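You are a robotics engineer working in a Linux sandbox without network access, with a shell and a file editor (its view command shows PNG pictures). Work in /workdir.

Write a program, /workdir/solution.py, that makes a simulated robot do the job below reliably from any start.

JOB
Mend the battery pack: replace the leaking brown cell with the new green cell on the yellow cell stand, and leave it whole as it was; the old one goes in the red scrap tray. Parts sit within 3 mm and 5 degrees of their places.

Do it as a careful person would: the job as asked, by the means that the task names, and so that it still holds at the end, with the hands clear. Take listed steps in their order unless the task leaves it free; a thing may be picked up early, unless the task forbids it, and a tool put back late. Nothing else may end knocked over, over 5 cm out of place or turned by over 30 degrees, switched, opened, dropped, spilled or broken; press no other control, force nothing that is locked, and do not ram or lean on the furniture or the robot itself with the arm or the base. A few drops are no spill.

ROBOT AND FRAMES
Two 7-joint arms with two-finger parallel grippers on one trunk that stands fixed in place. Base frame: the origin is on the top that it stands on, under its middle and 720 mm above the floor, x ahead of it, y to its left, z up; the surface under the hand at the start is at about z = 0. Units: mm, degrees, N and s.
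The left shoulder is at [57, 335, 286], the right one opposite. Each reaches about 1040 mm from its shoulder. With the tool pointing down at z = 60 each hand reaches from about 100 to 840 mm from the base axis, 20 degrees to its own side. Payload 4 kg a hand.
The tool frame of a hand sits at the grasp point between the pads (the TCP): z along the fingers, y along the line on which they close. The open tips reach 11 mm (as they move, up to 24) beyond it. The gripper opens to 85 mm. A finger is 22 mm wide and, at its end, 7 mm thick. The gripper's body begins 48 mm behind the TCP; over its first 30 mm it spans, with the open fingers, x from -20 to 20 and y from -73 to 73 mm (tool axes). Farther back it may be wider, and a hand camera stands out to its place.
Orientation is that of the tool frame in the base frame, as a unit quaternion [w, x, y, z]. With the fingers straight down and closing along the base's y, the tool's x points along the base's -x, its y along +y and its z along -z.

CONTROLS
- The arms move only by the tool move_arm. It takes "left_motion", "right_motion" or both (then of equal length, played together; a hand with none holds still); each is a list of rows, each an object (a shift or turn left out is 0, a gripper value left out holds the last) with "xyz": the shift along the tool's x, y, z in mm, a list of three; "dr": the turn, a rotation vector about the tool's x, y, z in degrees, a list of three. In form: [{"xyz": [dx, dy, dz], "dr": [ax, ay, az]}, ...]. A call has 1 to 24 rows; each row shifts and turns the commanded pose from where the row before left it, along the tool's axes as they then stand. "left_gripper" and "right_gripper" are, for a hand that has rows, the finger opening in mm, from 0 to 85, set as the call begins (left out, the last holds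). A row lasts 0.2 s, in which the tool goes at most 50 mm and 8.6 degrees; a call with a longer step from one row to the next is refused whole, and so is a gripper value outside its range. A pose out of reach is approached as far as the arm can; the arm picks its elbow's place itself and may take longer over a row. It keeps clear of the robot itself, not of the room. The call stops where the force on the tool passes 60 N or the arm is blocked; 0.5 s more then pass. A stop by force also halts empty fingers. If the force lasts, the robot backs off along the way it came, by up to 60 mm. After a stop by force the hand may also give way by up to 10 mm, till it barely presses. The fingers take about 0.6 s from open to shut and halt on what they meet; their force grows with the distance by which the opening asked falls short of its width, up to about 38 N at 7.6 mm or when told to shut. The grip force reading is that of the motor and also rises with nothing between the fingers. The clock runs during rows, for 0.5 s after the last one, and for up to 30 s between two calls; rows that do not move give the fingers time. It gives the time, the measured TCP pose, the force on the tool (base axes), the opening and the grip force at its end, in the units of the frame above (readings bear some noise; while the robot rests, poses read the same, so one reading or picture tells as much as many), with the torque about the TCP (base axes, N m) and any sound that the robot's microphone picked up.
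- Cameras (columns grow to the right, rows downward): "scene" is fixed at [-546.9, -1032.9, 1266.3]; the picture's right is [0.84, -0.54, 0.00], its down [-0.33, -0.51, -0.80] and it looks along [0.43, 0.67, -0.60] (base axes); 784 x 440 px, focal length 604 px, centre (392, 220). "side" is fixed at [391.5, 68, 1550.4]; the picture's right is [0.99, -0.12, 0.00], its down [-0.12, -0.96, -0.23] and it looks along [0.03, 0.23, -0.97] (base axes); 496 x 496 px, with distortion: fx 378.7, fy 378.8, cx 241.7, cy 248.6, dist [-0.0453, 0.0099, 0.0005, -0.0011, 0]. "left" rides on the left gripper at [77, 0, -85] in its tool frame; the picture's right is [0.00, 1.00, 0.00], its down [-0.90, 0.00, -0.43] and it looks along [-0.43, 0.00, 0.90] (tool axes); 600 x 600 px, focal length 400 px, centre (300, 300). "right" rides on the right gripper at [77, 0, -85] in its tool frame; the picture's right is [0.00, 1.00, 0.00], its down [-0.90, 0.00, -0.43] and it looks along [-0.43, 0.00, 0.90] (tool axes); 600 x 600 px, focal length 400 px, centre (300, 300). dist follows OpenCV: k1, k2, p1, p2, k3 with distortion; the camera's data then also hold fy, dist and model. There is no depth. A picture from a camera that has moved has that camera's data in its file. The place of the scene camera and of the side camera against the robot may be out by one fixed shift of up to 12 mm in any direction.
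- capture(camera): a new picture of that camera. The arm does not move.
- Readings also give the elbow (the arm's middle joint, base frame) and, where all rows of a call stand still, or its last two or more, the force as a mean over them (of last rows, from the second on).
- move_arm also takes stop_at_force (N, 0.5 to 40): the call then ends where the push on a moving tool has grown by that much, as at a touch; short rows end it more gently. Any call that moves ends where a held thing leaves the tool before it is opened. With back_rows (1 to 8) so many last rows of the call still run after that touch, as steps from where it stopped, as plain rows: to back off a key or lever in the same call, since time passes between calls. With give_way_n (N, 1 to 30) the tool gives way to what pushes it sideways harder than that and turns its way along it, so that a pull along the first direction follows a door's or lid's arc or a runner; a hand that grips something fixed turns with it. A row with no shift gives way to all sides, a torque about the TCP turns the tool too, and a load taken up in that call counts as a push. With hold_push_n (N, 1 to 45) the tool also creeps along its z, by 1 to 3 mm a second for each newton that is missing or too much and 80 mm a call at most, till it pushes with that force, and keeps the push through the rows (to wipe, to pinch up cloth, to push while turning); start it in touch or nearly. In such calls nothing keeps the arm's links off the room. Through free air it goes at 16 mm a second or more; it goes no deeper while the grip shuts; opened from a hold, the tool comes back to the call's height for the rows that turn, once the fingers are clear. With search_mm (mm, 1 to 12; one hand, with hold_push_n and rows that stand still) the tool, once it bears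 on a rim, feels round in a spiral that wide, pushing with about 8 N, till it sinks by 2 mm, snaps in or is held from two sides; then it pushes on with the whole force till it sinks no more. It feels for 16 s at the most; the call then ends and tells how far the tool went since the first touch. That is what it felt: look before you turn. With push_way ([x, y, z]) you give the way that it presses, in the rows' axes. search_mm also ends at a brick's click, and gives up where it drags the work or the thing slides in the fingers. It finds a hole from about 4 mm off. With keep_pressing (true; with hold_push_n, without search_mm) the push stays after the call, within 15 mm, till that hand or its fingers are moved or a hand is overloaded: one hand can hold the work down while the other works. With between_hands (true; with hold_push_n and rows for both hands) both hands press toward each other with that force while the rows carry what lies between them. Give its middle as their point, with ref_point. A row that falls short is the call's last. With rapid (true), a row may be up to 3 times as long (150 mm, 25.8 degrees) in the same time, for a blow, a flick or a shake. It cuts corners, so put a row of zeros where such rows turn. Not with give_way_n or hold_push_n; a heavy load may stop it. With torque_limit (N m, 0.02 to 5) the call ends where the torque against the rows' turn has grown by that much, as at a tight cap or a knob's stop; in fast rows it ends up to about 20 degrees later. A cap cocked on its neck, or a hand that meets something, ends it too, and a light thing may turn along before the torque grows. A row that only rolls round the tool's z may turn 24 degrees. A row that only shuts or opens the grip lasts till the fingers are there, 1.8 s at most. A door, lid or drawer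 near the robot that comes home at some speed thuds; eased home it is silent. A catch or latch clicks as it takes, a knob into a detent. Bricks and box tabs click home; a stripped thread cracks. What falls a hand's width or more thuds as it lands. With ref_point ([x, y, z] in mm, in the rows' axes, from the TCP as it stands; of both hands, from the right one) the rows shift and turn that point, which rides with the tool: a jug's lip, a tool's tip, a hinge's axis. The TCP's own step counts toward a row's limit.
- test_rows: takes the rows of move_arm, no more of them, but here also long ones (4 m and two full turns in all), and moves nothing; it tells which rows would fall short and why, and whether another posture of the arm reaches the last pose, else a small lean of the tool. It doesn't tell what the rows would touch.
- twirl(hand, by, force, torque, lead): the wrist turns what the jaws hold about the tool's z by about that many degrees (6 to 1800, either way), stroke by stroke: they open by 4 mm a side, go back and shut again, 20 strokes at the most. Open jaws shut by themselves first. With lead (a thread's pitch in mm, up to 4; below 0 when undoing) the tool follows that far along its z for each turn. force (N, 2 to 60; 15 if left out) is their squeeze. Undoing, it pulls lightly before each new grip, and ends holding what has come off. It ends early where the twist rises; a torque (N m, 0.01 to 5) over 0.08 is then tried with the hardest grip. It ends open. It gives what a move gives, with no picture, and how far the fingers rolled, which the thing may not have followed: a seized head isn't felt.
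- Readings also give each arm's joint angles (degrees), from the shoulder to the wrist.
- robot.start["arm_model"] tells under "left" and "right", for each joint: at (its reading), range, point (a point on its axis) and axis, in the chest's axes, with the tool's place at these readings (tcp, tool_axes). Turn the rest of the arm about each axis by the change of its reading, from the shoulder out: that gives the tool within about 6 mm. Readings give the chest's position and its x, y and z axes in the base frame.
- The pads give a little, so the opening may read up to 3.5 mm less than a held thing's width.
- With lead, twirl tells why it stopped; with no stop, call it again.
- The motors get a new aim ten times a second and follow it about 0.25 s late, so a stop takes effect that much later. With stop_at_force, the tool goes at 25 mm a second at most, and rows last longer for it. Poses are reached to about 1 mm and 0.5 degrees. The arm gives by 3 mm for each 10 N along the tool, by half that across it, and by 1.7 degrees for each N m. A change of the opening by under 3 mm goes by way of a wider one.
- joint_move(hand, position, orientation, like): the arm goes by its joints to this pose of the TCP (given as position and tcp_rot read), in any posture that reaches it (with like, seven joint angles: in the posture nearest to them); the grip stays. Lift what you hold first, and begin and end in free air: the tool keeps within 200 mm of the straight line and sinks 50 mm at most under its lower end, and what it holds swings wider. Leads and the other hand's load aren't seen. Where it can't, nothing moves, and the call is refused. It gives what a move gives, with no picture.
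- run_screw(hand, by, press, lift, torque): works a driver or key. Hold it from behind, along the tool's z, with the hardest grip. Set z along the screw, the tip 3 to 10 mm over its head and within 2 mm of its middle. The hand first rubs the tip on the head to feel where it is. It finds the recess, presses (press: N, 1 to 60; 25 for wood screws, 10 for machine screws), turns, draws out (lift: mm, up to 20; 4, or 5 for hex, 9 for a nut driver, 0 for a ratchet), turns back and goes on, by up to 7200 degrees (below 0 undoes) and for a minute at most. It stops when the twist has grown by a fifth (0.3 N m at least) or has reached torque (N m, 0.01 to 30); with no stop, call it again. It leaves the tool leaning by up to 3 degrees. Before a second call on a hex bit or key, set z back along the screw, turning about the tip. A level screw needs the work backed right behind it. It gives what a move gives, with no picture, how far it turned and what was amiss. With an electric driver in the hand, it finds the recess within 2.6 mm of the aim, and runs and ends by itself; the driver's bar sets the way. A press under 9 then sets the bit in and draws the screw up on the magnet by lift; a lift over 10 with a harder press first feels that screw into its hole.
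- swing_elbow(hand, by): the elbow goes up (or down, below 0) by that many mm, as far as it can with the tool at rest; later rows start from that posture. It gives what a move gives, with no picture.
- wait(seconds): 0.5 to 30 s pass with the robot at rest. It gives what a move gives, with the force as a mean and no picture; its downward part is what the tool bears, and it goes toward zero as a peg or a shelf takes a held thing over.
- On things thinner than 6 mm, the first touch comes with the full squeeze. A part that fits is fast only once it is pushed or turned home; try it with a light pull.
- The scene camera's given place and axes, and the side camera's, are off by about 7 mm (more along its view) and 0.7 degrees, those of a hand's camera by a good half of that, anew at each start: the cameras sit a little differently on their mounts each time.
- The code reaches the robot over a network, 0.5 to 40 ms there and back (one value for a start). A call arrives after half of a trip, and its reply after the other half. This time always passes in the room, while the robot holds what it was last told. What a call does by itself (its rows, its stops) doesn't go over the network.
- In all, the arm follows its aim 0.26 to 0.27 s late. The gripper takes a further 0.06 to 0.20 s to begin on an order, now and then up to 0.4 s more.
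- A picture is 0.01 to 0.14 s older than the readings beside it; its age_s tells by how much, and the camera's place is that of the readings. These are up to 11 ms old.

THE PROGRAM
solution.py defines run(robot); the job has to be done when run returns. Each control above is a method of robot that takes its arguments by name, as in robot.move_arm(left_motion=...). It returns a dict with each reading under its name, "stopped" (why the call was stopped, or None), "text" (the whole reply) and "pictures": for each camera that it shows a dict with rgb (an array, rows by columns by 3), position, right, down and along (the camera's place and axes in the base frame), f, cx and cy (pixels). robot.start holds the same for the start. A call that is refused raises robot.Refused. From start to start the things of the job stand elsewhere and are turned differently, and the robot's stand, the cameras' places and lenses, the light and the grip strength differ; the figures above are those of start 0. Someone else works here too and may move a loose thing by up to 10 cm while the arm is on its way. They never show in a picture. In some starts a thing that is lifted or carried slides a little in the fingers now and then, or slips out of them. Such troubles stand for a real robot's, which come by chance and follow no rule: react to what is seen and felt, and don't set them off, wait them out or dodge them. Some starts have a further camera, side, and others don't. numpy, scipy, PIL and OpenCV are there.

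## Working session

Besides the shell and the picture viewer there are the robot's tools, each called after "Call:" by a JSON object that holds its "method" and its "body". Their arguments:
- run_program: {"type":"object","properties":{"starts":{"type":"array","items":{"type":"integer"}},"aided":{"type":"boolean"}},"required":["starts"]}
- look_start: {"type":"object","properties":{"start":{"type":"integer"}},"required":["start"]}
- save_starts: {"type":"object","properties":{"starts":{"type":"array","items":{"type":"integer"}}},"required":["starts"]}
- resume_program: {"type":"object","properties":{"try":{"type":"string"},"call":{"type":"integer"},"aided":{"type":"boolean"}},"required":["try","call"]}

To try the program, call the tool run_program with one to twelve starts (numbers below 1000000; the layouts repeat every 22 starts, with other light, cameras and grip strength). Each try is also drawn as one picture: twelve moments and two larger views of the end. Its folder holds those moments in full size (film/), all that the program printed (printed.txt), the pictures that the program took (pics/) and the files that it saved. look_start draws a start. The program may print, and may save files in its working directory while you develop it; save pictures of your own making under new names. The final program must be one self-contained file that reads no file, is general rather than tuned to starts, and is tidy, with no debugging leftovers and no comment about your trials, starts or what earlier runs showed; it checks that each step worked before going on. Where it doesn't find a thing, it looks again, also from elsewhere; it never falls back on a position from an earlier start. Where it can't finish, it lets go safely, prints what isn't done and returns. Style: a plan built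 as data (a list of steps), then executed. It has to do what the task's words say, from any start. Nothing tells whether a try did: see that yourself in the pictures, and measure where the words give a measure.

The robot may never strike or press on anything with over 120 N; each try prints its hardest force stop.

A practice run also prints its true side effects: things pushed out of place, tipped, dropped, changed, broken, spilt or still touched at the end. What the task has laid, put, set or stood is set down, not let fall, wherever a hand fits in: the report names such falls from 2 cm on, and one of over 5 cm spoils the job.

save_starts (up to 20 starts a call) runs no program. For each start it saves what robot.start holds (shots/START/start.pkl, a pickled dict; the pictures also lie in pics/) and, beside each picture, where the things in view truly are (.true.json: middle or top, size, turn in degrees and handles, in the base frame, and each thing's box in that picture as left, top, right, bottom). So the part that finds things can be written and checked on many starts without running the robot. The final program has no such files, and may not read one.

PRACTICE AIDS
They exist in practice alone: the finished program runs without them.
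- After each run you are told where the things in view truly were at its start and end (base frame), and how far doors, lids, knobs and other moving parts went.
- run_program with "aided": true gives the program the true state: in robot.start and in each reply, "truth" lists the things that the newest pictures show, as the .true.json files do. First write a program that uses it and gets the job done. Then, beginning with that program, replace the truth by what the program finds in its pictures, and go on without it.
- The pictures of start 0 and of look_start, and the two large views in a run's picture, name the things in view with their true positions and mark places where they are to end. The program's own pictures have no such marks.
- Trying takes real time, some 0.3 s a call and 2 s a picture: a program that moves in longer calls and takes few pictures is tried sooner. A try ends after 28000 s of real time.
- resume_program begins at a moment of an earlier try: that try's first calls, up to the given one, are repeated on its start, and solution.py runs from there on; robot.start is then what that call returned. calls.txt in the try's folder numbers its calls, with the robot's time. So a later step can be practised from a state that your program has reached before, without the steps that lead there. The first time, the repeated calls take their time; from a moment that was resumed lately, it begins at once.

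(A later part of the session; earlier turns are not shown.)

```bash
cd /workdir; cat src/p5_job.py | sed -n 520,960p
```

```text
            tool, width, posture = self.plan_grasp(thing, places, rise)
            hand.fingers(opening(width))
            hand.travel(posture)
            self.refind(self.pack if thing.fitted else thing, hand.look())
            pose = self.pose_of(thing)
            if thing.is_cell and not thing.fitted and stands(inv(believed) @ pose):
                pose = pose @ turn(z=-yaw_of(inv(believed) @ pose))
            poised, tool = approaches(pose @ inv(believed) @ tool[None], rise)[0]
            if max(apart(hand.pose, poised)) < 8:
                hand.line(poised)
                hand.grasp(thing, pose, tool, width)
                return rise
        raise Trouble(f'the {thing.name} does not stay in its place')

    def has_caught(self, rise):
        """Pulls lightly at the cover in the fingers. If that brings the weight of the whole pack, it is left on."""
        hand, cover, start = self.right, self.right.load, self.right.aim
        if cover.name != 'cover' or cover.offset(hand.pose @ hand.hold, self.pack.pose @ cover.seat) > 15:
            return False
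        hand.line(above(start, 5), 1)
        self.set_fitted(cover, hand.weight() > 2)
        if cover.fitted:
            hand.feel(above(start, -2), 1)
            hand.release()
            hand.line(above(start, rise))
        return cover.fitted

    def pick(self, thing, places):
        rise = self.take(thing, places)
        if self.has_caught(rise):
            raise Trouble('the cover has caught on the pack')
        self.set_fitted(thing, False)
        self.right.lift(rise)

    def hand_over(self):
        """The left hand takes the right one's load by its top. The two lean alike, each to its own side."""
        left, right, thing = self.left, self.right, self.right.load
        gap, meetings = opening(thing.width), []
        for tool, cost in takeovers(thing, right.hold, right.width):
            between = frame_at(tool[:3, 3] / 2, (0, 0, 1) - tool[:3, 2], (0, 0, -1) - tool[:3, 2])
            for point, yaw in itertools.product(MEETING_POINTS, (-30, 0, 30)):
                pose = shift(*point) @ turn(z=yaw) @ inv(between)
                meetings.append((pose, [pose @ tool @ shift(z=-HOVER), pose @ tool], cost + 4 * exposure(point)))
        if not meetings:
            raise Trouble(f'the left hand cannot get at the {thing.name}')
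        offers, paths, costs = (np.array(column) for column in zip(*meetings))
        offers = np.stack([offers, offers @ shift(z=-HOVER)], 1)
        self.rest(left)
        left.fingers(gap)
        number = right.approach(offers, costs - left.ease(paths, gap), opening(right.width), 'the left hand')
        path = right.pose @ inv(offers[number, 0]) @ paths[number]
        if right.has_slid():
            raise Trouble(f'the {thing.name} has slid in the fingers')
        left.approach(path[None], 0, gap, f'the {thing.name}')
        left.grasp(thing, right.pose @ right.hold, path[1], thing.width)
        right.release()
        right.line(right.aim @ shift(z=-HOVER), 4)

    def put(self, hand, places, container=None):
        """Sets the load down at the best of the places, which may be in a container."""
        thing = hand.load
        goal = places.poses[hand.approach(places.paths(hand.hold), places.costs, opening(hand.width), 'a free place')]
        view = hand.look()
        if container:
            believed = container.pose
            self.refind(container, view)
            if max(apart(believed, container.pose)) > 6:
                raise Trouble(f'the {container.name} has been moved')
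            goal = container.pose @ inv(believed) @ goal
        down = goal @ inv(hand.hold)
        hand.line(above(down, HOVER))
        if not hand.feel(above(down, 10), 4) and not hand.feel(above(down, -22), 1.5):
            raise Trouble(f'the {thing.name} did not touch down')
        if hand.pose[2, 3] > down[2, 3] + 12:
            raise Trouble(f'the {thing.name} touched something too early')
        hand.release()
        thing.pose = goal
        hand.line(above(hand.aim, HOVER))

    def set_down(self, hand):
        """Sets the load down on a free place; the left hand does that if the right one holds it the wrong way up."""
        thing, pose = hand.load, hand.pose @ hand.hold
        if hand is self.right and not (thing.is_cell or stands(pose)) and any(takeovers(thing, hand.hold, hand.width)):
            self.hand_over()
            hand, pose = self.left, shift(*self.left.pose[:3, 3])
        places = self.free_places(thing, pose)
        with contextlib.suppress(NoWay):
            self.rest(hand.other)
        self.put(hand, places)
        self.rest(self.left)

    def access(self, thing, pose, ignored=None):
        """How easily the right hand would get at the thing in that pose."""
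        ways, ease = grasps(thing, pose), -100
        with self.ignoring(ignored):
            for width in {grasp.width for grasp in ways}:
                tools = np.concatenate([grasp.tools for grasp in ways if grasp.width == width])
                ease = max(ease, *self.right.ease(approaches(tools, HOVER), opening(width)))
        return ease

    def push_clear(self, thing):
        """Pushes a loose part to where the fingers can get at it, and finds it again."""
        ways = []
        for by, cost in () if thing.fitted else clear_shifts(thing, self.surroundings(thing) + self.fixtures):
            cost -= self.access(thing, shift(*by) @ thing.pose, thing)
            ways += [(path, cost + more) for path, more in pushes(thing, by)]
        if not ways:
            raise NoGrasp(f'the {thing.name} cannot be pushed')
        paths, costs = (np.array(column) for column in zip(*ways))
        with self.ignoring(thing):
            ease = {hand: hand.ease(paths, 0) - costs for hand in (self.right, self.left)}
        hand = max(ease, key=lambda hand: ease[hand].max())
        if ease[hand].max() == -np.inf:
            raise NoGrasp(f'no hand gets behind the {thing.name}')
        self.rest(hand.other)
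        hand.fingers(0)
        _, start, *_, end, _ = paths[hand.approach(paths[:, :2], -ease[hand], 0, f'the {thing.name}')]
        if hand.feel(start, 4, 5):
            raise Trouble(f'the fingers met something on their way to the {thing.name}')
        hand.feel(end, 4, 6)
        thing.pose, thing.last_pose = None, hand.pose @ inv(start) @ thing.pose
        self.take_stock()

    def carry_clear(self, thing):
        """Carries a part to a free place, by way of the left hand if it has to be turned over and that can be done."""
        pose = self.pose_of(thing)
        if not thing.is_cell and not stands(pose):
            with contextlib.suppress(NoGrasp):
                self.pick(thing, None)
        if not self.right.load:
            self.pick(thing, self.free_places(thing, pose))
        self.set_down(self.right)

    def in_the_way(self, thing):
        """The thing itself, and then the loose parts that keep the hand from it."""
        yield thing
        pose = self.pose_of(thing)
        for other in self.others(thing):
            if other.name in LOOSE_PARTS and self.access(thing, pose, other) > self.access(thing, pose) + 10:
                yield other

    def bring_out(self, thing):
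        """Moves a part into the open, or else one that is in its way. Carrying goes before pushing."""
        for move in (self.carry_clear, self.push_clear):
            for part in self.in_the_way(thing):
                with contextlib.suppress(NoGrasp):
                    return move(part)
        raise Trouble(f'the {thing.name} is hemmed in')

    def fetch(self, thing, places):
        """Picks the thing up for one of the places. If no grasp will do that, it is brought out for the next try."""
        try:
            self.pick(thing, places)
        except NoGrasp:
            self.bring_out(thing)
            raise

    def free_hands(self, keeping=None):
        for hand in (self.left, self.right):
            if hand.load not in (None, keeping):
                self.set_down(hand)

    def set_upright(self, thing):
        for _ in range(5):
            self.inspect(thing.name)
            if stands(self.pose_of(thing)):
                return
            self.bring_out(thing)
        raise Trouble(f'the {thing.name} does not stand')

    def on_pack(self, thing):
        points = place(inv(self.pack.pose) @ self.pose_of(thing), thing.points(10))
        return (np.abs(points[:, :2]) < (75, 35)).all(1).any()

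    def in_tray(self, cell):
        middle = place(inv(self.things['tray'].pose) @ cell.pose, [(0, 0, CELL_LENGTH / 2)])[0]
        return abs(middle[0]) < 50 and abs(middle[1]) < 35

    def plan_opening(self):
        """Which hand pulls the cover and which holds the nose down, each with its pose and posture."""
        cover = self.things['cover']
        ways = grasps(cover, self.pose_of(cover))
        pulls, pull_costs = np.array([grasp.tools[0] for grasp in ways]), np.array([grasp.cost for grasp in ways])
        presses, press_costs = nose_presses(self.pack)
        rise, gap = OVER_PACK - cover.seat[2, 3], opening(cover.width)
        lifted = box(self.pose_of(cover), (-73, -21, 0), (73, 21, 63 + rise))
        best = (-np.inf, None, None)
        for puller, holder, crossing in ((self.left, self.right, 0), (self.right, self.left, 25)):
            pulling = puller.options(descents(pulls, rise), pull_costs + crossing, gap, alone=True)
            scores, numbers, postures = holder.options(descents(above(presses, 8), 20), press_costs, 0, alone=True)
            if not len(scores):
                continue
            low = holder.arm.follow(postures, presses[numbers])[0]
            centres, radii = holder.arm.spheres(np.vstack([postures, low]), 0)
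            centres = np.hstack(np.split(centres, 2))
            radii = np.tile(radii, 2)
            cover_room = (lifted(centres) - radii).min(1)
            scores = np.where(cover_room > 3, scores + 2 * cover_room.clip(0, 12), -np.inf)
            kept = np.argsort(-scores)[:300]
            for score, number, posture in zip(*pulling):
                if score + scores.max() + 37 <= best[0]:
                    break
                q = puller.arm.follow([posture] * 2, descents(pulls[[number]], rise)[0])[0]
                spheres, sizes = puller.arm.spheres(q, gap)
                solid = balls(spheres.reshape(-1, 3), np.tile(sizes + sizes.clip(0, 50) / 5, 2))
                room = (solid(centres[kept]) - radii).min(1)
                totals = np.where(room > 5, score + scores[kept] + 1.5 * room.clip(0, 25), -np.inf)
                if totals.max() > best[0]:
                    choice = kept[totals.argmax()]
                    best = (totals.max(), (puller, pulls[number], posture),
                            (holder, presses[numbers[choice]], postures[choice]))
        if best[1] is None:
            raise Trouble('the hands cannot both get at the pack')
        return best[1:]

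    def pull_cover(self):
        cover = self.things['cover']
        self.rest(self.left)
        self.refind(self.pack, self.close_up(self.pack))
        (puller, pull, pull_posture), (holder, press, press_posture) = self.plan_opening()
        puller.fingers(opening(cover.width))
        holder.fingers(0)
        postures = {puller: pull_posture, holder: press_posture}
        try:
            for hand in (self.right, self.left):
                hand.travel(postures[hand])
        except NoWay:
            self.rest(self.right)
            for hand in (self.left, self.right):
                hand.travel(postures[hand])
        self.check_pack(puller)
        puller.grasp(cover, self.pose_of(cover), pull, cover.width)
        try:
            if not holder.feel(above(press, -8), 2, 5) or holder.pose[2, 3] > press[2, 3] + 5:
                raise Trouble('the holding hand missed the nose')
            holder.rows(STILL * 3, hold_push_n=15, push_way=(-holder.pose[2, :3]).tolist(), keep_pressing=True)
            if puller.feel(above(pull, 12), 1, 30) or puller.weight() > 2.5:
                puller.straight(pull, 1)
                raise Trouble('the cover does not come off')
            self.set_fitted(cover, False)
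            puller.lift(OVER_PACK - cover.bottom(puller.aim @ puller.hold))
        finally:
            holder.straight(above(holder.aim, 28), 4)

    def lower_into_seat(self, thing, seat):
        """Feels the load down to this pose. Where it catches, it is tried again a little to the side.

        The cover catches with an end wall on the board, and so has to go towards the end that bears.
        """
        hand, lift, along = self.right, 0, 0
        force, slack = (7, 18) if thing.is_cell else (TOUCH, 5)

        def height():
            return (hand.pose @ hand.hold - seat)[2, 3]

        for nudge in NUDGES:
            goal = shift(*self.pack.pose[:3, :3] @ ((along, 0, 0) if along else nudge)) @ seat @ inv(hand.hold)
            hand.line(above(goal, height() + lift), 2)
            if not hand.feel(above(goal, -9), 2, force):
                break
            if 'snap' in hand.reply['text'] or height() < slack:
                return
            slid = not thing.is_cell and hand.has_slid()
            if height() < slack:
                return
            if slid:
                raise Trouble(f'the {thing.name} has slid in the fingers')
            if thing.name == 'cover':
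                end, middle = place(inv(self.pack.pose), [hand.bearing(), (hand.pose @ hand.hold)[:3, 3]])[:, 0]
                along = middle + end / 55
            lift = 5
        hand.sure_hold = False
        raise Trouble(f'the {thing.name} does not find its seat')

    def best_side(self):
        """The number of the seat pose to which the right hand can best bring its load, or None."""
        hand = self.right
        return hand.best(seat_places(self.pack, hand.load).paths(hand.hold), 0, opening(hand.width))[1]

    def is_ready_to_seat(self, hand):
        return hand is self.right and hand.sure_hold and stands(hand.pose @ hand.hold) and self.best_side() is not None

    def seat_load(self):
        """Looks at the pack and at the right hand's load from beside the seat, then lowers the load into it."""
        pack, hand, thing, side = self.pack, self.right, self.right.load, self.best_side()
        if side is None:
            raise Trouble(f'the {thing.name} cannot be brought to its seat')
        hover = seat_places(pack, thing).paths(hand.hold)[side, 0]
        offsets = np.array(list(itertools.product((-30, 0, 30, 60), (-90, -70, -50, 50, 70, 90), (10, 40))))
        poses = np.array([shift(*(turn(z=yaw_of(hover))[:3, :3] @ offset)) @ hover for offset in offsets])
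        self.refind(pack, hand.look_at(place(pack.pose, pack.points(15)), poses, norm(offsets, axis=1) / 8))
        places = seat_places(pack, thing)
        hand.approach(places.paths(hand.hold)[[side]], 0, opening(hand.width), f'the seat of the {thing.name}')
        self.lower_into_seat(thing, places.poses[side])
        hand.release()
        hand.line(above(hand.aim, HOVER))

    # ---- the steps of the plan

    def get_ready(self):
        for hand in (self.left, self.right):
            hand.fingers(85)
            hand.line(above(hand.aim, max(0, 380 - hand.aim[2, 3])), 25)

    def set_aside(self, name):
        thing = self.things[name]
        if name == 'cover' and thing.fitted:
            self.pull_cover()
        self.free_hands()
        for _ in range(4):
            if not self.on_pack(thing):
                return
            self.bring_out(thing)
        raise Trouble(f'the {name} is still on the pack')

    def scrap_old_cell(self):
        cell, tray = self.things['old cell'], self.things['tray']
        self.free_hands(cell)
        if not self.right.load and (cell.fitted or not self.in_tray(cell)):
            self.fetch(cell, tray_places(tray))
        if self.right.load:
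            self.put(self.right, tray_places(tray), tray)
        view = self.close_up(tray)
        self.refind(tray, view)
        if view.share_of('brown', place(tray.pose, lattice((-48, -33, 12), (48, 33, 12), 2))) < 0.03:
            cell.pose = None
            raise Trouble('the old cell is not in the tray')

    def fit_in(self, name):
        thing = self.things[name]
        if name == 'cover' and not self.things['board'].fitted:
            self.fit_in('board')
        self.free_hands(thing)
        holder = self.holder_of(thing)
        if holder and not self.is_ready_to_seat(holder):
            self.set_down(holder)
        if not self.right.load and not thing.fitted:
            self.set_upright(thing)
        if not thing.fitted:
            if not self.right.load:
                self.fetch(thing, seat_places(self.pack, thing))
            self.seat_load()
            self.check_seat(thing)

    def secure_cover(self):
        """Presses the cover home; a light pull must then bring the weight of the whole pack."""
        cover, hand = self.things['cover'], self.right
        if not cover.fitted:
            self.fit_in('cover')
        rise = self.take(cover, seat_places(self.pack, cover))
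        hand.feel(above(hand.aim, -8), 1, 10)
        if not self.has_caught(rise):
            hand.lift(rise)
            raise Trouble('the cover has not caught')

    def withdraw(self):
        self.rest(self.left)
        self.rest(self.right)

    # ---- after trouble

    def take_stock(self):
        """Frees the hands, sees whether the pack has been pushed, and finds what has been lost."""
        for hand in (self.left, self.right):
            hand.shunned += [hand.goal] * (hand.goal is not None)
            if hand.load and hand.load.fitted:
                hand.release()
        for hand in (self.left, self.right, self.left):
            hand.back_off(200)
        if not self.left.load:
            self.rest(self.left)
        if not self.right.load and self.pack.pose is not None:
            self.sight(self.pack, self.overview(*self.pack.pose[:2, 3], yaw_of(self.right.pose), 300))
        if self.lost():
            self.survey(1)

    def recover(self):
        """Takes stock. A cover that has come down on the pack is taken off, as it may have unseated the board."""
        self.take_stock()
        cover, board = self.things['cover'], self.things['board']
        if board.fitted and cover.pose is not None and self.on_pack(cover):
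            self.inspect('cover')
            if not cover.fitted:
                self.set_aside('cover')
        if board.fitted and cover.pose is not None:
            self.check_seat(board)

    def let_go(self):
        """Sets down what is still held, and takes the hands away."""
        for hand in (self.left, self.right):
            if hand.load:
                try:
                    self.put(hand, self.free_places(hand.load, hand.pose @ hand.hold))
                except Trouble:
                    hand.straight(above(hand.aim, -hand.aim[2, 3]), 4, stop_at_force=TOUCH)
                    hand.release()
            hand.back_off(200)
        self.withdraw()


PLAN = [
    ('raise the hands', Job.get_ready),
    ('find the things on the bench', Job.survey),
    ('calibrate the hand camera', Job.calibrate),
    ('look at the new cell', Job.inspect, 'new cell'),
    ('take the cover off', Job.set_aside, 'cover'),
    ('take the contact board off', Job.set_aside, 'board'),
    ('find the leaking cell', Job.spot_old_cell),
    ('put the leaking cell in the scrap tray', Job.scrap_old_cell),
    ('fit the new cell', Job.fit_in, 'new cell'),
    ('see that the pack holds five green cells', Job.check_cells),
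    ('fit the contact board', Job.fit_in, 'board'),
    ('fit the cover', Job.fit_in, 'cover'),
    ('press the cover home and try it', Job.secure_cover),
    ('take the hands away', Job.withdraw),
]


def attempt(job, title, step, *arguments, tries=8):
    """Does one step, again and again if need be. Tells whether it worked."""
    job.left.shunned, job.right.shunned = [], []
    for tried in range(tries):
        try:
            if tried:
                job.recover()
            step(job, *arguments)
            return True
        except Exception as trouble:    # whatever it is, the hands must not be left in the midst of things
            print(f'{title}: {trouble}')
    return False


def run(robot):
    job = Job(robot)
    for number, step in enumerate(PLAN):
        if not attempt(job, *step):
            attempt(job, 'let go', Job.let_go, tries=1)
            print('Not done: ' + '; '.join(title for title, *_ in PLAN[number:]))
            return
    print('The pack is mended.')
```

```bash
cd /workdir; cat src/p4_motion.py
```

```text
# ---------------------------------------------------------------- moving

SWINGS = np.array([-50, -30, -15, 0, 15, 30, 50])
STILL = [{'xyz': [0, 0, 0]}]
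TOUCH = 3.5
BLOCKED = 1e4
BATCH = 200         # postures checked at once, to bound the memory
BENCH = np.array([(-85, -500), (750, 440)])
SCATTERS = [        # how high and how wide the postures of a roadmap are strewn, round by round
    (50, 30), (60, 90), (120, 50), (100, 150), (220, 80), (350, 100), (150, 120), (300, 200), (80, 40), (400, 150)]
IN_FINGERS = np.array([5, 0.3, 5, 0.3, 6, 0.3])
SINKING = np.array([0.1, 0.02, 5, 0.02, 0.2, 0.02])
SINKS = [(0, -depth, 0) for depth in range(0, 21, 4)]       # x, z, tilt
SLIDES = [(0, 0, 0), (0, 7, 0), (0, 14, 0), (-7, 3, 0), (7, 3, 0), (0, 3, -9), (0, 3, 9), (0, 8, -25), (0, 8, 25)]


def nearest(solids, points):
    return functools.reduce(np.minimum, (solid(points) for solid in solids))


def above(pose, height):
    return shift(z=height) @ pose


def descents(poses, height):
    """Paths that come straight down to the poses."""
    return np.stack([above(poses, height), poses], 1)


def opening(width):
    return width + 14


def held_as(thing, hold):
    """A cell is round, so its frame is spun till its y lies along the tool's y; if held by its ends, along x."""
    across = hold[1 if abs(hold[1, 2]) < 0.7 else 0]
    return hold @ turn(z=np.degrees(np.arctan2(-across[0], across[1]))) if thing.is_cell else hold


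def exposure(points):
    """How bad a fall from these points would be: from high up, or near the edges of the bench."""
    inside = np.minimum(points[..., :2] - BENCH[0], BENCH[1] - points[..., :2]).min(-1)
    return (points[..., 2] - 90).clip(0) / 25 + (170 - inside).clip(0) / 50


class Roadmap:
    """Postures between a hand's present one and its goal. The legs between them are checked as they are needed."""

    def __init__(self, hand, goal):
        self.hand, self.nodes, self.prices = hand, np.array([hand.q, goal]), np.full((2, 2), np.nan)
        self.ends, self.end_room = self.places(self.nodes), hand.room(self.nodes)

    def places(self, q):
        return self.hand.arm.forward(q)[0][:, :3, 3]

    def tolls(self, q):
        """What a unit of way costs at these postures."""
        if not self.hand.load:
            return np.ones(len(q))
        return 1 + exposure(place(self.hand.arm.forward(q)[0] @ self.hand.hold, self.hand.load.points()).mean(1))

    def grow(self, height, spread, count=40):
        """Adds clear postures that are scattered over the direct way, up to that high above it."""
        hand, chance = self.hand, self.hand.chance
        shares = np.linspace(-0.3, 1.3, count)[:, None].clip(0, 1)
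        q = self.nodes[0] + (self.nodes[1] - self.nodes[0]) * shares
        poses = hand.arm.forward(q)[0]
        poses[::2, :3, 3] = self.ends[0] + (self.ends[1] - self.ends[0]) * shares[::2]
        poses[:, :3, 3] += chance.uniform((-spread, -spread, 0), (spread, spread, height), (count, 3))
        tilts = Rotation.from_rotvec(chance.normal(0, spread / 600, (count, 3)))
        poses[:, :3, :3] = tilts.as_matrix() @ poses[:, :3, :3]
        q, reached = hand.arm.follow(q + chance.normal(0, spread / 8, q.shape), poses, 8)
        self.nodes = np.vstack([self.nodes, q[reached & (hand.arm.room(q) > 3) & (hand.room(q) > 8)]])
        self.prices = np.pad(self.prices, (0, len(self.nodes) - len(self.prices)), constant_values=np.nan)

    def price(self, a, b, length):
        """The price of a leg. 20 mm of room are wanted all along; near the ends, what the ends have will do."""
        if self.hand.was_refused(a, b):
            return BLOCKED
        q = np.linspace(a, b, int(norm(a - b) / 2.5) + 3)
        away = norm(self.places(q)[:, None] - self.ends, axis=2)
        wanted = np.minimum(20, (self.end_room - 1 + away / 5).min(1))
        lack = (wanted - self.hand.room(q)).clip(0)
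        return BLOCKED if (lack > wanted.clip(0) * 0.7 + 1).any() else 1 + length * self.tolls(q).mean() + lack.max()

    def lengths(self, nodes):
        places = self.places(nodes)
        return np.abs(nodes[:, None] - nodes).max(2) / 20 + norm(places[:, None] - places, axis=2) / 100

    def cheapest(self, among, neighbours=8):
        """The price and the stops of the best way over these nodes, each leg leading to one of the nearest."""
        nodes, pairs = self.nodes[among], np.ix_(among, among)
        lengths, tolls, prices = self.lengths(nodes), self.tolls(nodes), self.prices[pairs]
        near = lengths.argsort(1).argsort(1) <= neighbours
        hopes = np.where(near | near.T, 1 + lengths * (tolls[:, None] + tolls) / 2, BLOCKED)
        while True:
            totals, before = dijkstra(np.where(np.isnan(prices), hopes, prices), indices=0, return_predecessors=True)
            path = [1]
            while path[0] != 0:
                path.insert(0, before[path[0]])
            unchecked = [(a, b) for a, b in zip(path, path[1:]) if np.isnan(prices[a, b])]
            if not unchecked or totals[1] >= BLOCKED:
                self.prices[pairs] = prices
                return totals[1], among[path]
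            for a, b in unchecked:
                prices[a, b] = prices[b, a] = self.price(nodes[a], nodes[b], lengths[a, b])

    def route(self):
        """Postures by way of which the arm gets to the goal, or None. The longer it seeks, the less choosy it gets."""
        least = 3 + self.lengths(self.nodes)[0, 1] * self.tolls(self.nodes).mean()
        best = self.cheapest(np.arange(2))
        for count, (height, spread) in enumerate(SCATTERS):
            if best[0] < least * (1.1 + 0.15 * count):
                break
            self.grow(height, spread)
            stops = self.cheapest(np.arange(len(self.nodes)))[1]
            best = min(best, self.cheapest(np.r_[0, 1, stops[1:-1]], len(stops)), key=lambda way: way[0])
        return self.nodes[best[1][1:]] if best[0] < BLOCKED else None


class Hand:
    """One arm with its gripper and its camera."""

    def __init__(self, robot, side, obstacles):
        self.robot, self.side, self.obstacles = robot, side, obstacles
        self.arm = Arm(robot.start, side)
        self.other = None
        self.load, self.hold = None, None       # the thing in the fingers, and its pose in the tool frame
        self.width = 0.0                        # of the load between the fingers
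        self.sure_hold = True                   # till the load fails to go where it should
        self.goal, self.shunned = None, []      # the posture last made for, and those that led to trouble
        self.refused = []
        self.chance = np.random.default_rng(0)
        self.read(robot.start)
        self.aim = self.pose
        self.picture = robot.start['pictures'][side]
        self.mount, self.calibrated = mount_of(self.picture, self.pose), False

    def read(self, reply):
        w, x, y, z = reply[self.side + '_tcp_rot']
        self.pose = shift(*reply[self.side + '_position'])
        self.pose[:3, :3] = Rotation.from_quat([x, y, z, w]).as_matrix()
        self.q = np.array(reply[self.side + '_joint angles'])
        self.gap = reply[self.side + '_finger_gap']
        self.force = np.array(reply.get(self.side + '_mean force', reply[self.side + '_ft_force']))
        self.reply = reply

    def look(self):
        """Takes a picture. A load is measured in it, as it may have slid in the fingers, and then masked."""
        picture = self.robot.capture(camera=self.side)['pictures'][self.side]
        view = View(picture, self.pose, self.mount, self.gap, self.calibrated)
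        if self.load:
            if self.calibrated:
                self.measure_hold(view)
            view.hide(self.load, self.pose @ self.hold)
        return view

    def measure_hold(self, view):
        """Takes on a new hold where the picture shows the load clearly elsewhere: sunk, as is usual, or else swung."""
        def best(slides, looks, frame, slack, **options):
            poses = [frame @ shift(x, 0, z) @ turn(y=tilt) @ inv(frame) @ believed for x, z, tilt in slides]
            return max((fit([view], patches, pose, frame, slack, **options) for pose in poses for patches in looks),
                       key=lambda match: match.merit)

        thing, believed = self.load, self.pose @ self.hold
        steady = best([(0, 0, 0)], thing.looks, self.pose, IN_FINGERS / 20, reaches=(4, 3))
        sunk = best(SINKS, thing.looks, frame_at(self.pose[:3, 3], self.pose[:3, 1]), SINKING, reaches=(8, 4, 3))
        swung = best(SLIDES, [thing.patches], self.pose, IN_FINGERS)
        doubt = 1.6 if thing.is_cell else 1.25
        for match, least in ((sunk, 1.1 * steady.merit), (swung, doubt * max(steady.merit, sunk.merit))):
            pixels = view.project(place(match.pose, thing.ends)) - view.project(place(believed, thing.ends))
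            if match.share > 0.45 and match.merit > least and norm(pixels, axis=1).max() > 3.5:
                self.hold = held_as(thing, inv(self.pose) @ match.pose)

    def has_slid(self):
        """Looks whether the load has slid far in the fingers."""
        hold = self.hold
        self.look()
        return self.load.offset(hold, self.hold) > 4

    # ---- planning

    def body(self):
        """The arm as an obstacle to the other one."""
        points = self.arm.forward(self.q[None])[1][0]
        centres, radii = self.arm.spheres(self.q[None], self.gap)
        solids = [rod(points[1], points[3], 56), rod(points[3], points[5], 50), balls(centres[0, 14:], radii[14:])]
        return solids + ([box(self.pose @ self.hold, *block) for block in self.load.blocks] if self.load else [])

    def clearance(self, q, gap, loaded, alone=False):
        """For each posture, the room left to the table, to the things on it and to the robot itself."""
        if len(q) > BATCH:
            return np.hstack([self.clearance(part, gap, loaded, alone) for part in np.array_split(q, 2)])
        centres, radii = self.arm.spheres(q, gap)
        if loaded and self.load:
            points = place(self.arm.forward(q)[0] @ self.hold, self.load.points(25))
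            centres, radii = np.hstack([centres, points]), np.r_[radii, np.ones(points.shape[1])]
        things = np.minimum(nearest(self.obstacles(), centres), centres[..., 2] + 1e3 * (radii < 13)) - radii
        arms = nearest([self.other.arm.column] + ([] if alone else self.other.body()), centres)
        arms[:, 8:] = np.minimum(arms[:, 8:], self.arm.column(centres[:, 8:]))
        body = np.minimum(arms - radii.clip(0, 30) / 2, nearest(TRUNK, centres) - (radii - 15).clip(0, 15)) - radii
        return (centres[..., 2] - radii).min(1), things.min(1), body.min(1)

    def options(self, paths, costs, gap, alone=False):
        """Rates the tool paths (n x k poses) with each swing of the elbow.

        Gives the score, the number of the path and the first posture of those that work, the best first.
        """
        paths = np.asarray(paths)
        spheres = hand_spheres(gap)
        centres = place(paths, spheres[:, :3])
        clear = np.minimum(nearest(self.obstacles(), centres), centres[..., 2] + 1) > spheres[:, 3]
        leans = np.degrees(np.arccos((-paths[:, 0, 2, 2]).clip(-1, 1)))
        number = np.repeat(np.flatnonzero(clear.all((1, 2)) & (leans < 66) & (costs < np.inf)), len(SWINGS))
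        swing = np.resize(SWINGS, len(number))
        scores = -(costs + leans ** 2 / 300)[number] - np.abs(swing) / 12
        if not len(number):
            return scores, number, np.zeros((0, 7))
        first = q = self.arm.postures(paths[number, 0], swing)[0]
        worst = np.full((3, len(q)), np.inf)
        for stage in range(paths.shape[1]):
            q, reached = self.arm.follow(q, paths[number, stage], 4)
            room = self.arm.room(q)
            able = reached & (room > 3)
            if able.any():
                _, things, body = self.clearance(q[able], gap, stage == 0, alone)
                worst[:, able] = np.minimum(worst[:, able], [things, body, room[able]])
            able &= (worst > 0).all(0)
            q, first, number, scores, worst = q[able], first[able], number[able], scores[able], worst[:, able]
            if not len(q):
                break
        scores = scores + worst[0].clip(0, 15) + worst[1].clip(0, 25) + worst[2].clip(0, 20)
        for posture in self.shunned:
            distances = norm(paths[number, 0, :3, 3] - self.arm.forward(posture[None])[0][:, :3, 3], axis=1)
            scores -= (25 - norm(first - posture, axis=1) / 2).clip(0) + (20 - distances / 5).clip(0)
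        order = np.argsort(-scores)
        return scores[order], number[order], first[order]

    def ease(self, paths, gap):
        """For each path, its best score with the other arm out of the way."""
        scores, numbers, _ = self.options(paths, 0, gap, alone=True)
        ease = np.full(len(paths), -np.inf)
        np.maximum.at(ease, numbers, scores)
        return ease

    def best(self, paths, costs, gap):
        """The score, the number and the first posture of the best path; near ones are preferred."""
        scores, numbers, postures = self.options(paths, costs, gap)
        if not len(scores):
            return -np.inf, None, None
        scores = scores - norm(postures - self.q, axis=1) / 25
        return scores.max(), numbers[scores.argmax()], postures[scores.argmax()]

    def room(self, q):
        return np.min(self.clearance(q, self.gap, True), 0)

    # ---- doing

    def balk(self, why):
        self.aim = self.pose
        return Trouble(f'the {self.side} arm {why}')

    def note(self, reply):
        """Takes in the reply to a move, and sees that the load is still there."""
        self.read(reply)
        if self.reply['stopped']:
            self.aim = self.pose
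        if self.load and (self.gap < self.width - 5 or 'left the tool' in (reply['stopped'] or '')):
            name = self.load.name
            self.release()      # the fingers may still pinch an edge of it
            raise self.balk(f'has lost the {name}')

    def arrived(self, goal):
        distance, angle = apart(self.pose, goal)
        if self.reply['stopped'] or distance > 5 or angle > 3:
            raise self.balk(f'stopped {distance:.0f} mm short')

    def was_refused(self, a, b):
        """Whether the way from one posture to another leads by a posture to which the arm would not go."""
        q = np.linspace(a, b, 30)[3:]
        return any(norm(q - posture, axis=1).min() < 10 for posture in self.refused)

    def hop(self, q):
        """Goes by the joints to a posture nearby. Tells whether the arm would."""
        pose = self.arm.forward(q[None])[0][0]
        x, y, z, w = Rotation.from_matrix(pose[:3, :3]).as_quat().tolist()
        try:
            self.note(self.robot.joint_move(hand=self.side, position=pose[:3, 3].tolist(), orientation=[w, x, y, z],
                                            like=q.tolist()))
        except self.robot.Refused:
            self.refused.append(q)
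            return False
        self.arrived(pose)
        self.aim = shift(*(pose - self.pose)[:3, 3]) @ self.pose
        return True

    def travel(self, goal):
        """Goes through free air to the posture, in hops short enough to stay on the planned route."""
        self.goal, self.refused = goal, []
        while len(self.refused) < 4:
            stops = Roadmap(self, goal).route()
            if stops is None:
                break
            hops = [np.linspace(a, b, int(np.max(np.abs(b - a) / ([40] * 6 + [120]))) + 2)[1:]
                    for a, b in zip([self.q, *stops], stops)]
            if all(self.hop(q) for q in np.vstack(hops)):
                return
        raise NoWay(f'the {self.side} arm finds no clear way')

    def approach(self, paths, costs, gap, what):
        """Travels to the beginning of the best of these paths, and tells which it is."""
        _, number, posture = self.best(paths, costs, gap)
        if number is None:
            raise Trouble(f'the {self.side} hand cannot reach {what}')
        self.travel(posture)
        return number

    def look_at(self, points, poses, costs):
        """Takes a picture from that one of the poses which shows the points best."""
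        camera = Camera(self.picture, np.eye(4), self.mount, self.gap)
        if self.load:
            camera.hide(self.load, self.hold)
        shown = camera.read(camera.free, camera.project(place(inv(poses), points))).mean(1)
        self.approach(poses[:, None], costs + 100 * (1 - shown), self.gap, 'a place to look from')
        return self.look()

    def rows(self, rows, **options):
        try:
            self.note(self.robot.move_arm(**{self.side + '_motion': rows}, **options))
        except self.robot.Refused as refusal:
            raise self.balk(f'refuses: {refusal}') from refusal

    def straight(self, goal, step, **options):
        """Moves the tool along a straight line, so many mm a row. Tells whether it was stopped."""
        distance, angle = apart(self.aim, goal)
        count = int(max(distance / step, angle / 3)) + 1
        way, twist = (inv(self.aim) @ goal)[:3, 3] / count, turn_of(inv(self.aim) @ goal) / count
        rows = [{'xyz': (way @ turn(*twist * row)[:3, :3]).tolist(), 'dr': twist.tolist()} for row in range(count)]
        for first in range(0, count, 24):
            self.rows(rows[first:first + 24], **options)
            if self.reply['stopped']:
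                return True
        self.aim = goal
        return False

    def line(self, goal, step=10):
        self.straight(goal, step)
        self.arrived(goal)

    def feel(self, goal, step=2, force=TOUCH):
        """Moves towards the goal till the tool touches something. Tells whether it did."""
        touched = self.straight(goal, step, stop_at_force=force)
        if not touched:
            self.arrived(goal)
        return touched

    def back_off(self, height):
        """Goes straight up towards that height, as far as the rest of the robot leaves room."""
        poses = np.array([above(self.pose, lift) for lift in np.arange(0, max(height - self.pose[2, 3], 1), 10)])
        q, reached = self.arm.follow([self.q] * len(poses), poses)
        room = self.clearance(q, self.gap, True)[2]
        steps = np.cumprod(reached & (room > min(room[0], 10) - 3)).sum()
        if steps > 1:
            self.aim = self.pose
            self.straight(poses[steps - 1], 4, stop_at_force=15)
            self.aim = self.pose

    def weight(self):
        """What the tool bears, as a mean."""
        self.rows(STILL * 5)
        return -self.force[2]

    def bearing(self):
        """Presses lightly on what the load has met, and tells from the torque above which point that is."""
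        self.straight(above(self.aim, -1.5), 1)
        push = max(-self.weight(), 2)
        return self.pose[:3, 3] + np.cross((0, 0, 1000), self.reply[self.side + '_ft_torque']) / push

    def fingers(self, gap):
        self.rows(STILL, **{self.side + '_gripper': gap})

    def grasp(self, thing, pose, tool, width):
        """Feels its way to the tool pose and shuts the fingers on the thing, which is at that pose."""
        if self.feel(tool, 4, 5):
            if apart(self.pose, tool)[0] > 5:
                raise Trouble(f'the fingers met something on their way to the {thing.name}')
            self.line(above(self.aim, 2))
        self.fingers(0)
        gap = self.gap
        if abs(gap - width) > 3.5:
            self.fingers(opening(width))
            raise Trouble(f'the fingers shut to {gap:.0f} mm instead of on the {thing.name}')
        miss = inv(self.pose) @ tool
        centred = shift(miss[0, 3], 0, miss[2, 3]) @ turn(y=turn_of(miss)[1]) @ inv(tool) @ pose
        self.load, self.hold, self.width, self.sure_hold = thing, held_as(thing, centred), width, True
        thing.pose = None

    def lift(self, height):
        """Lifts the load straight up. If it slides in the fingers, or jams, the hand sets it straight again."""
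        start = self.aim @ self.hold
        for _ in range(4):
            jammed = self.feel(above(start, height) @ inv(self.hold), 4, 5)
            self.look()
            pose = self.pose @ self.hold
            if jammed:
                self.line(above(start, (pose - start)[2, 3]) @ inv(self.hold), 1)
            elif self.load.offset(pose, above(start, height)) < 7:
                return
        raise Trouble(f'the {self.load.name} does not come free')

    def release(self):
        thing, self.load = self.load, None
        thing.last_pose = self.pose @ self.hold
        self.fingers(opening(self.width))
```

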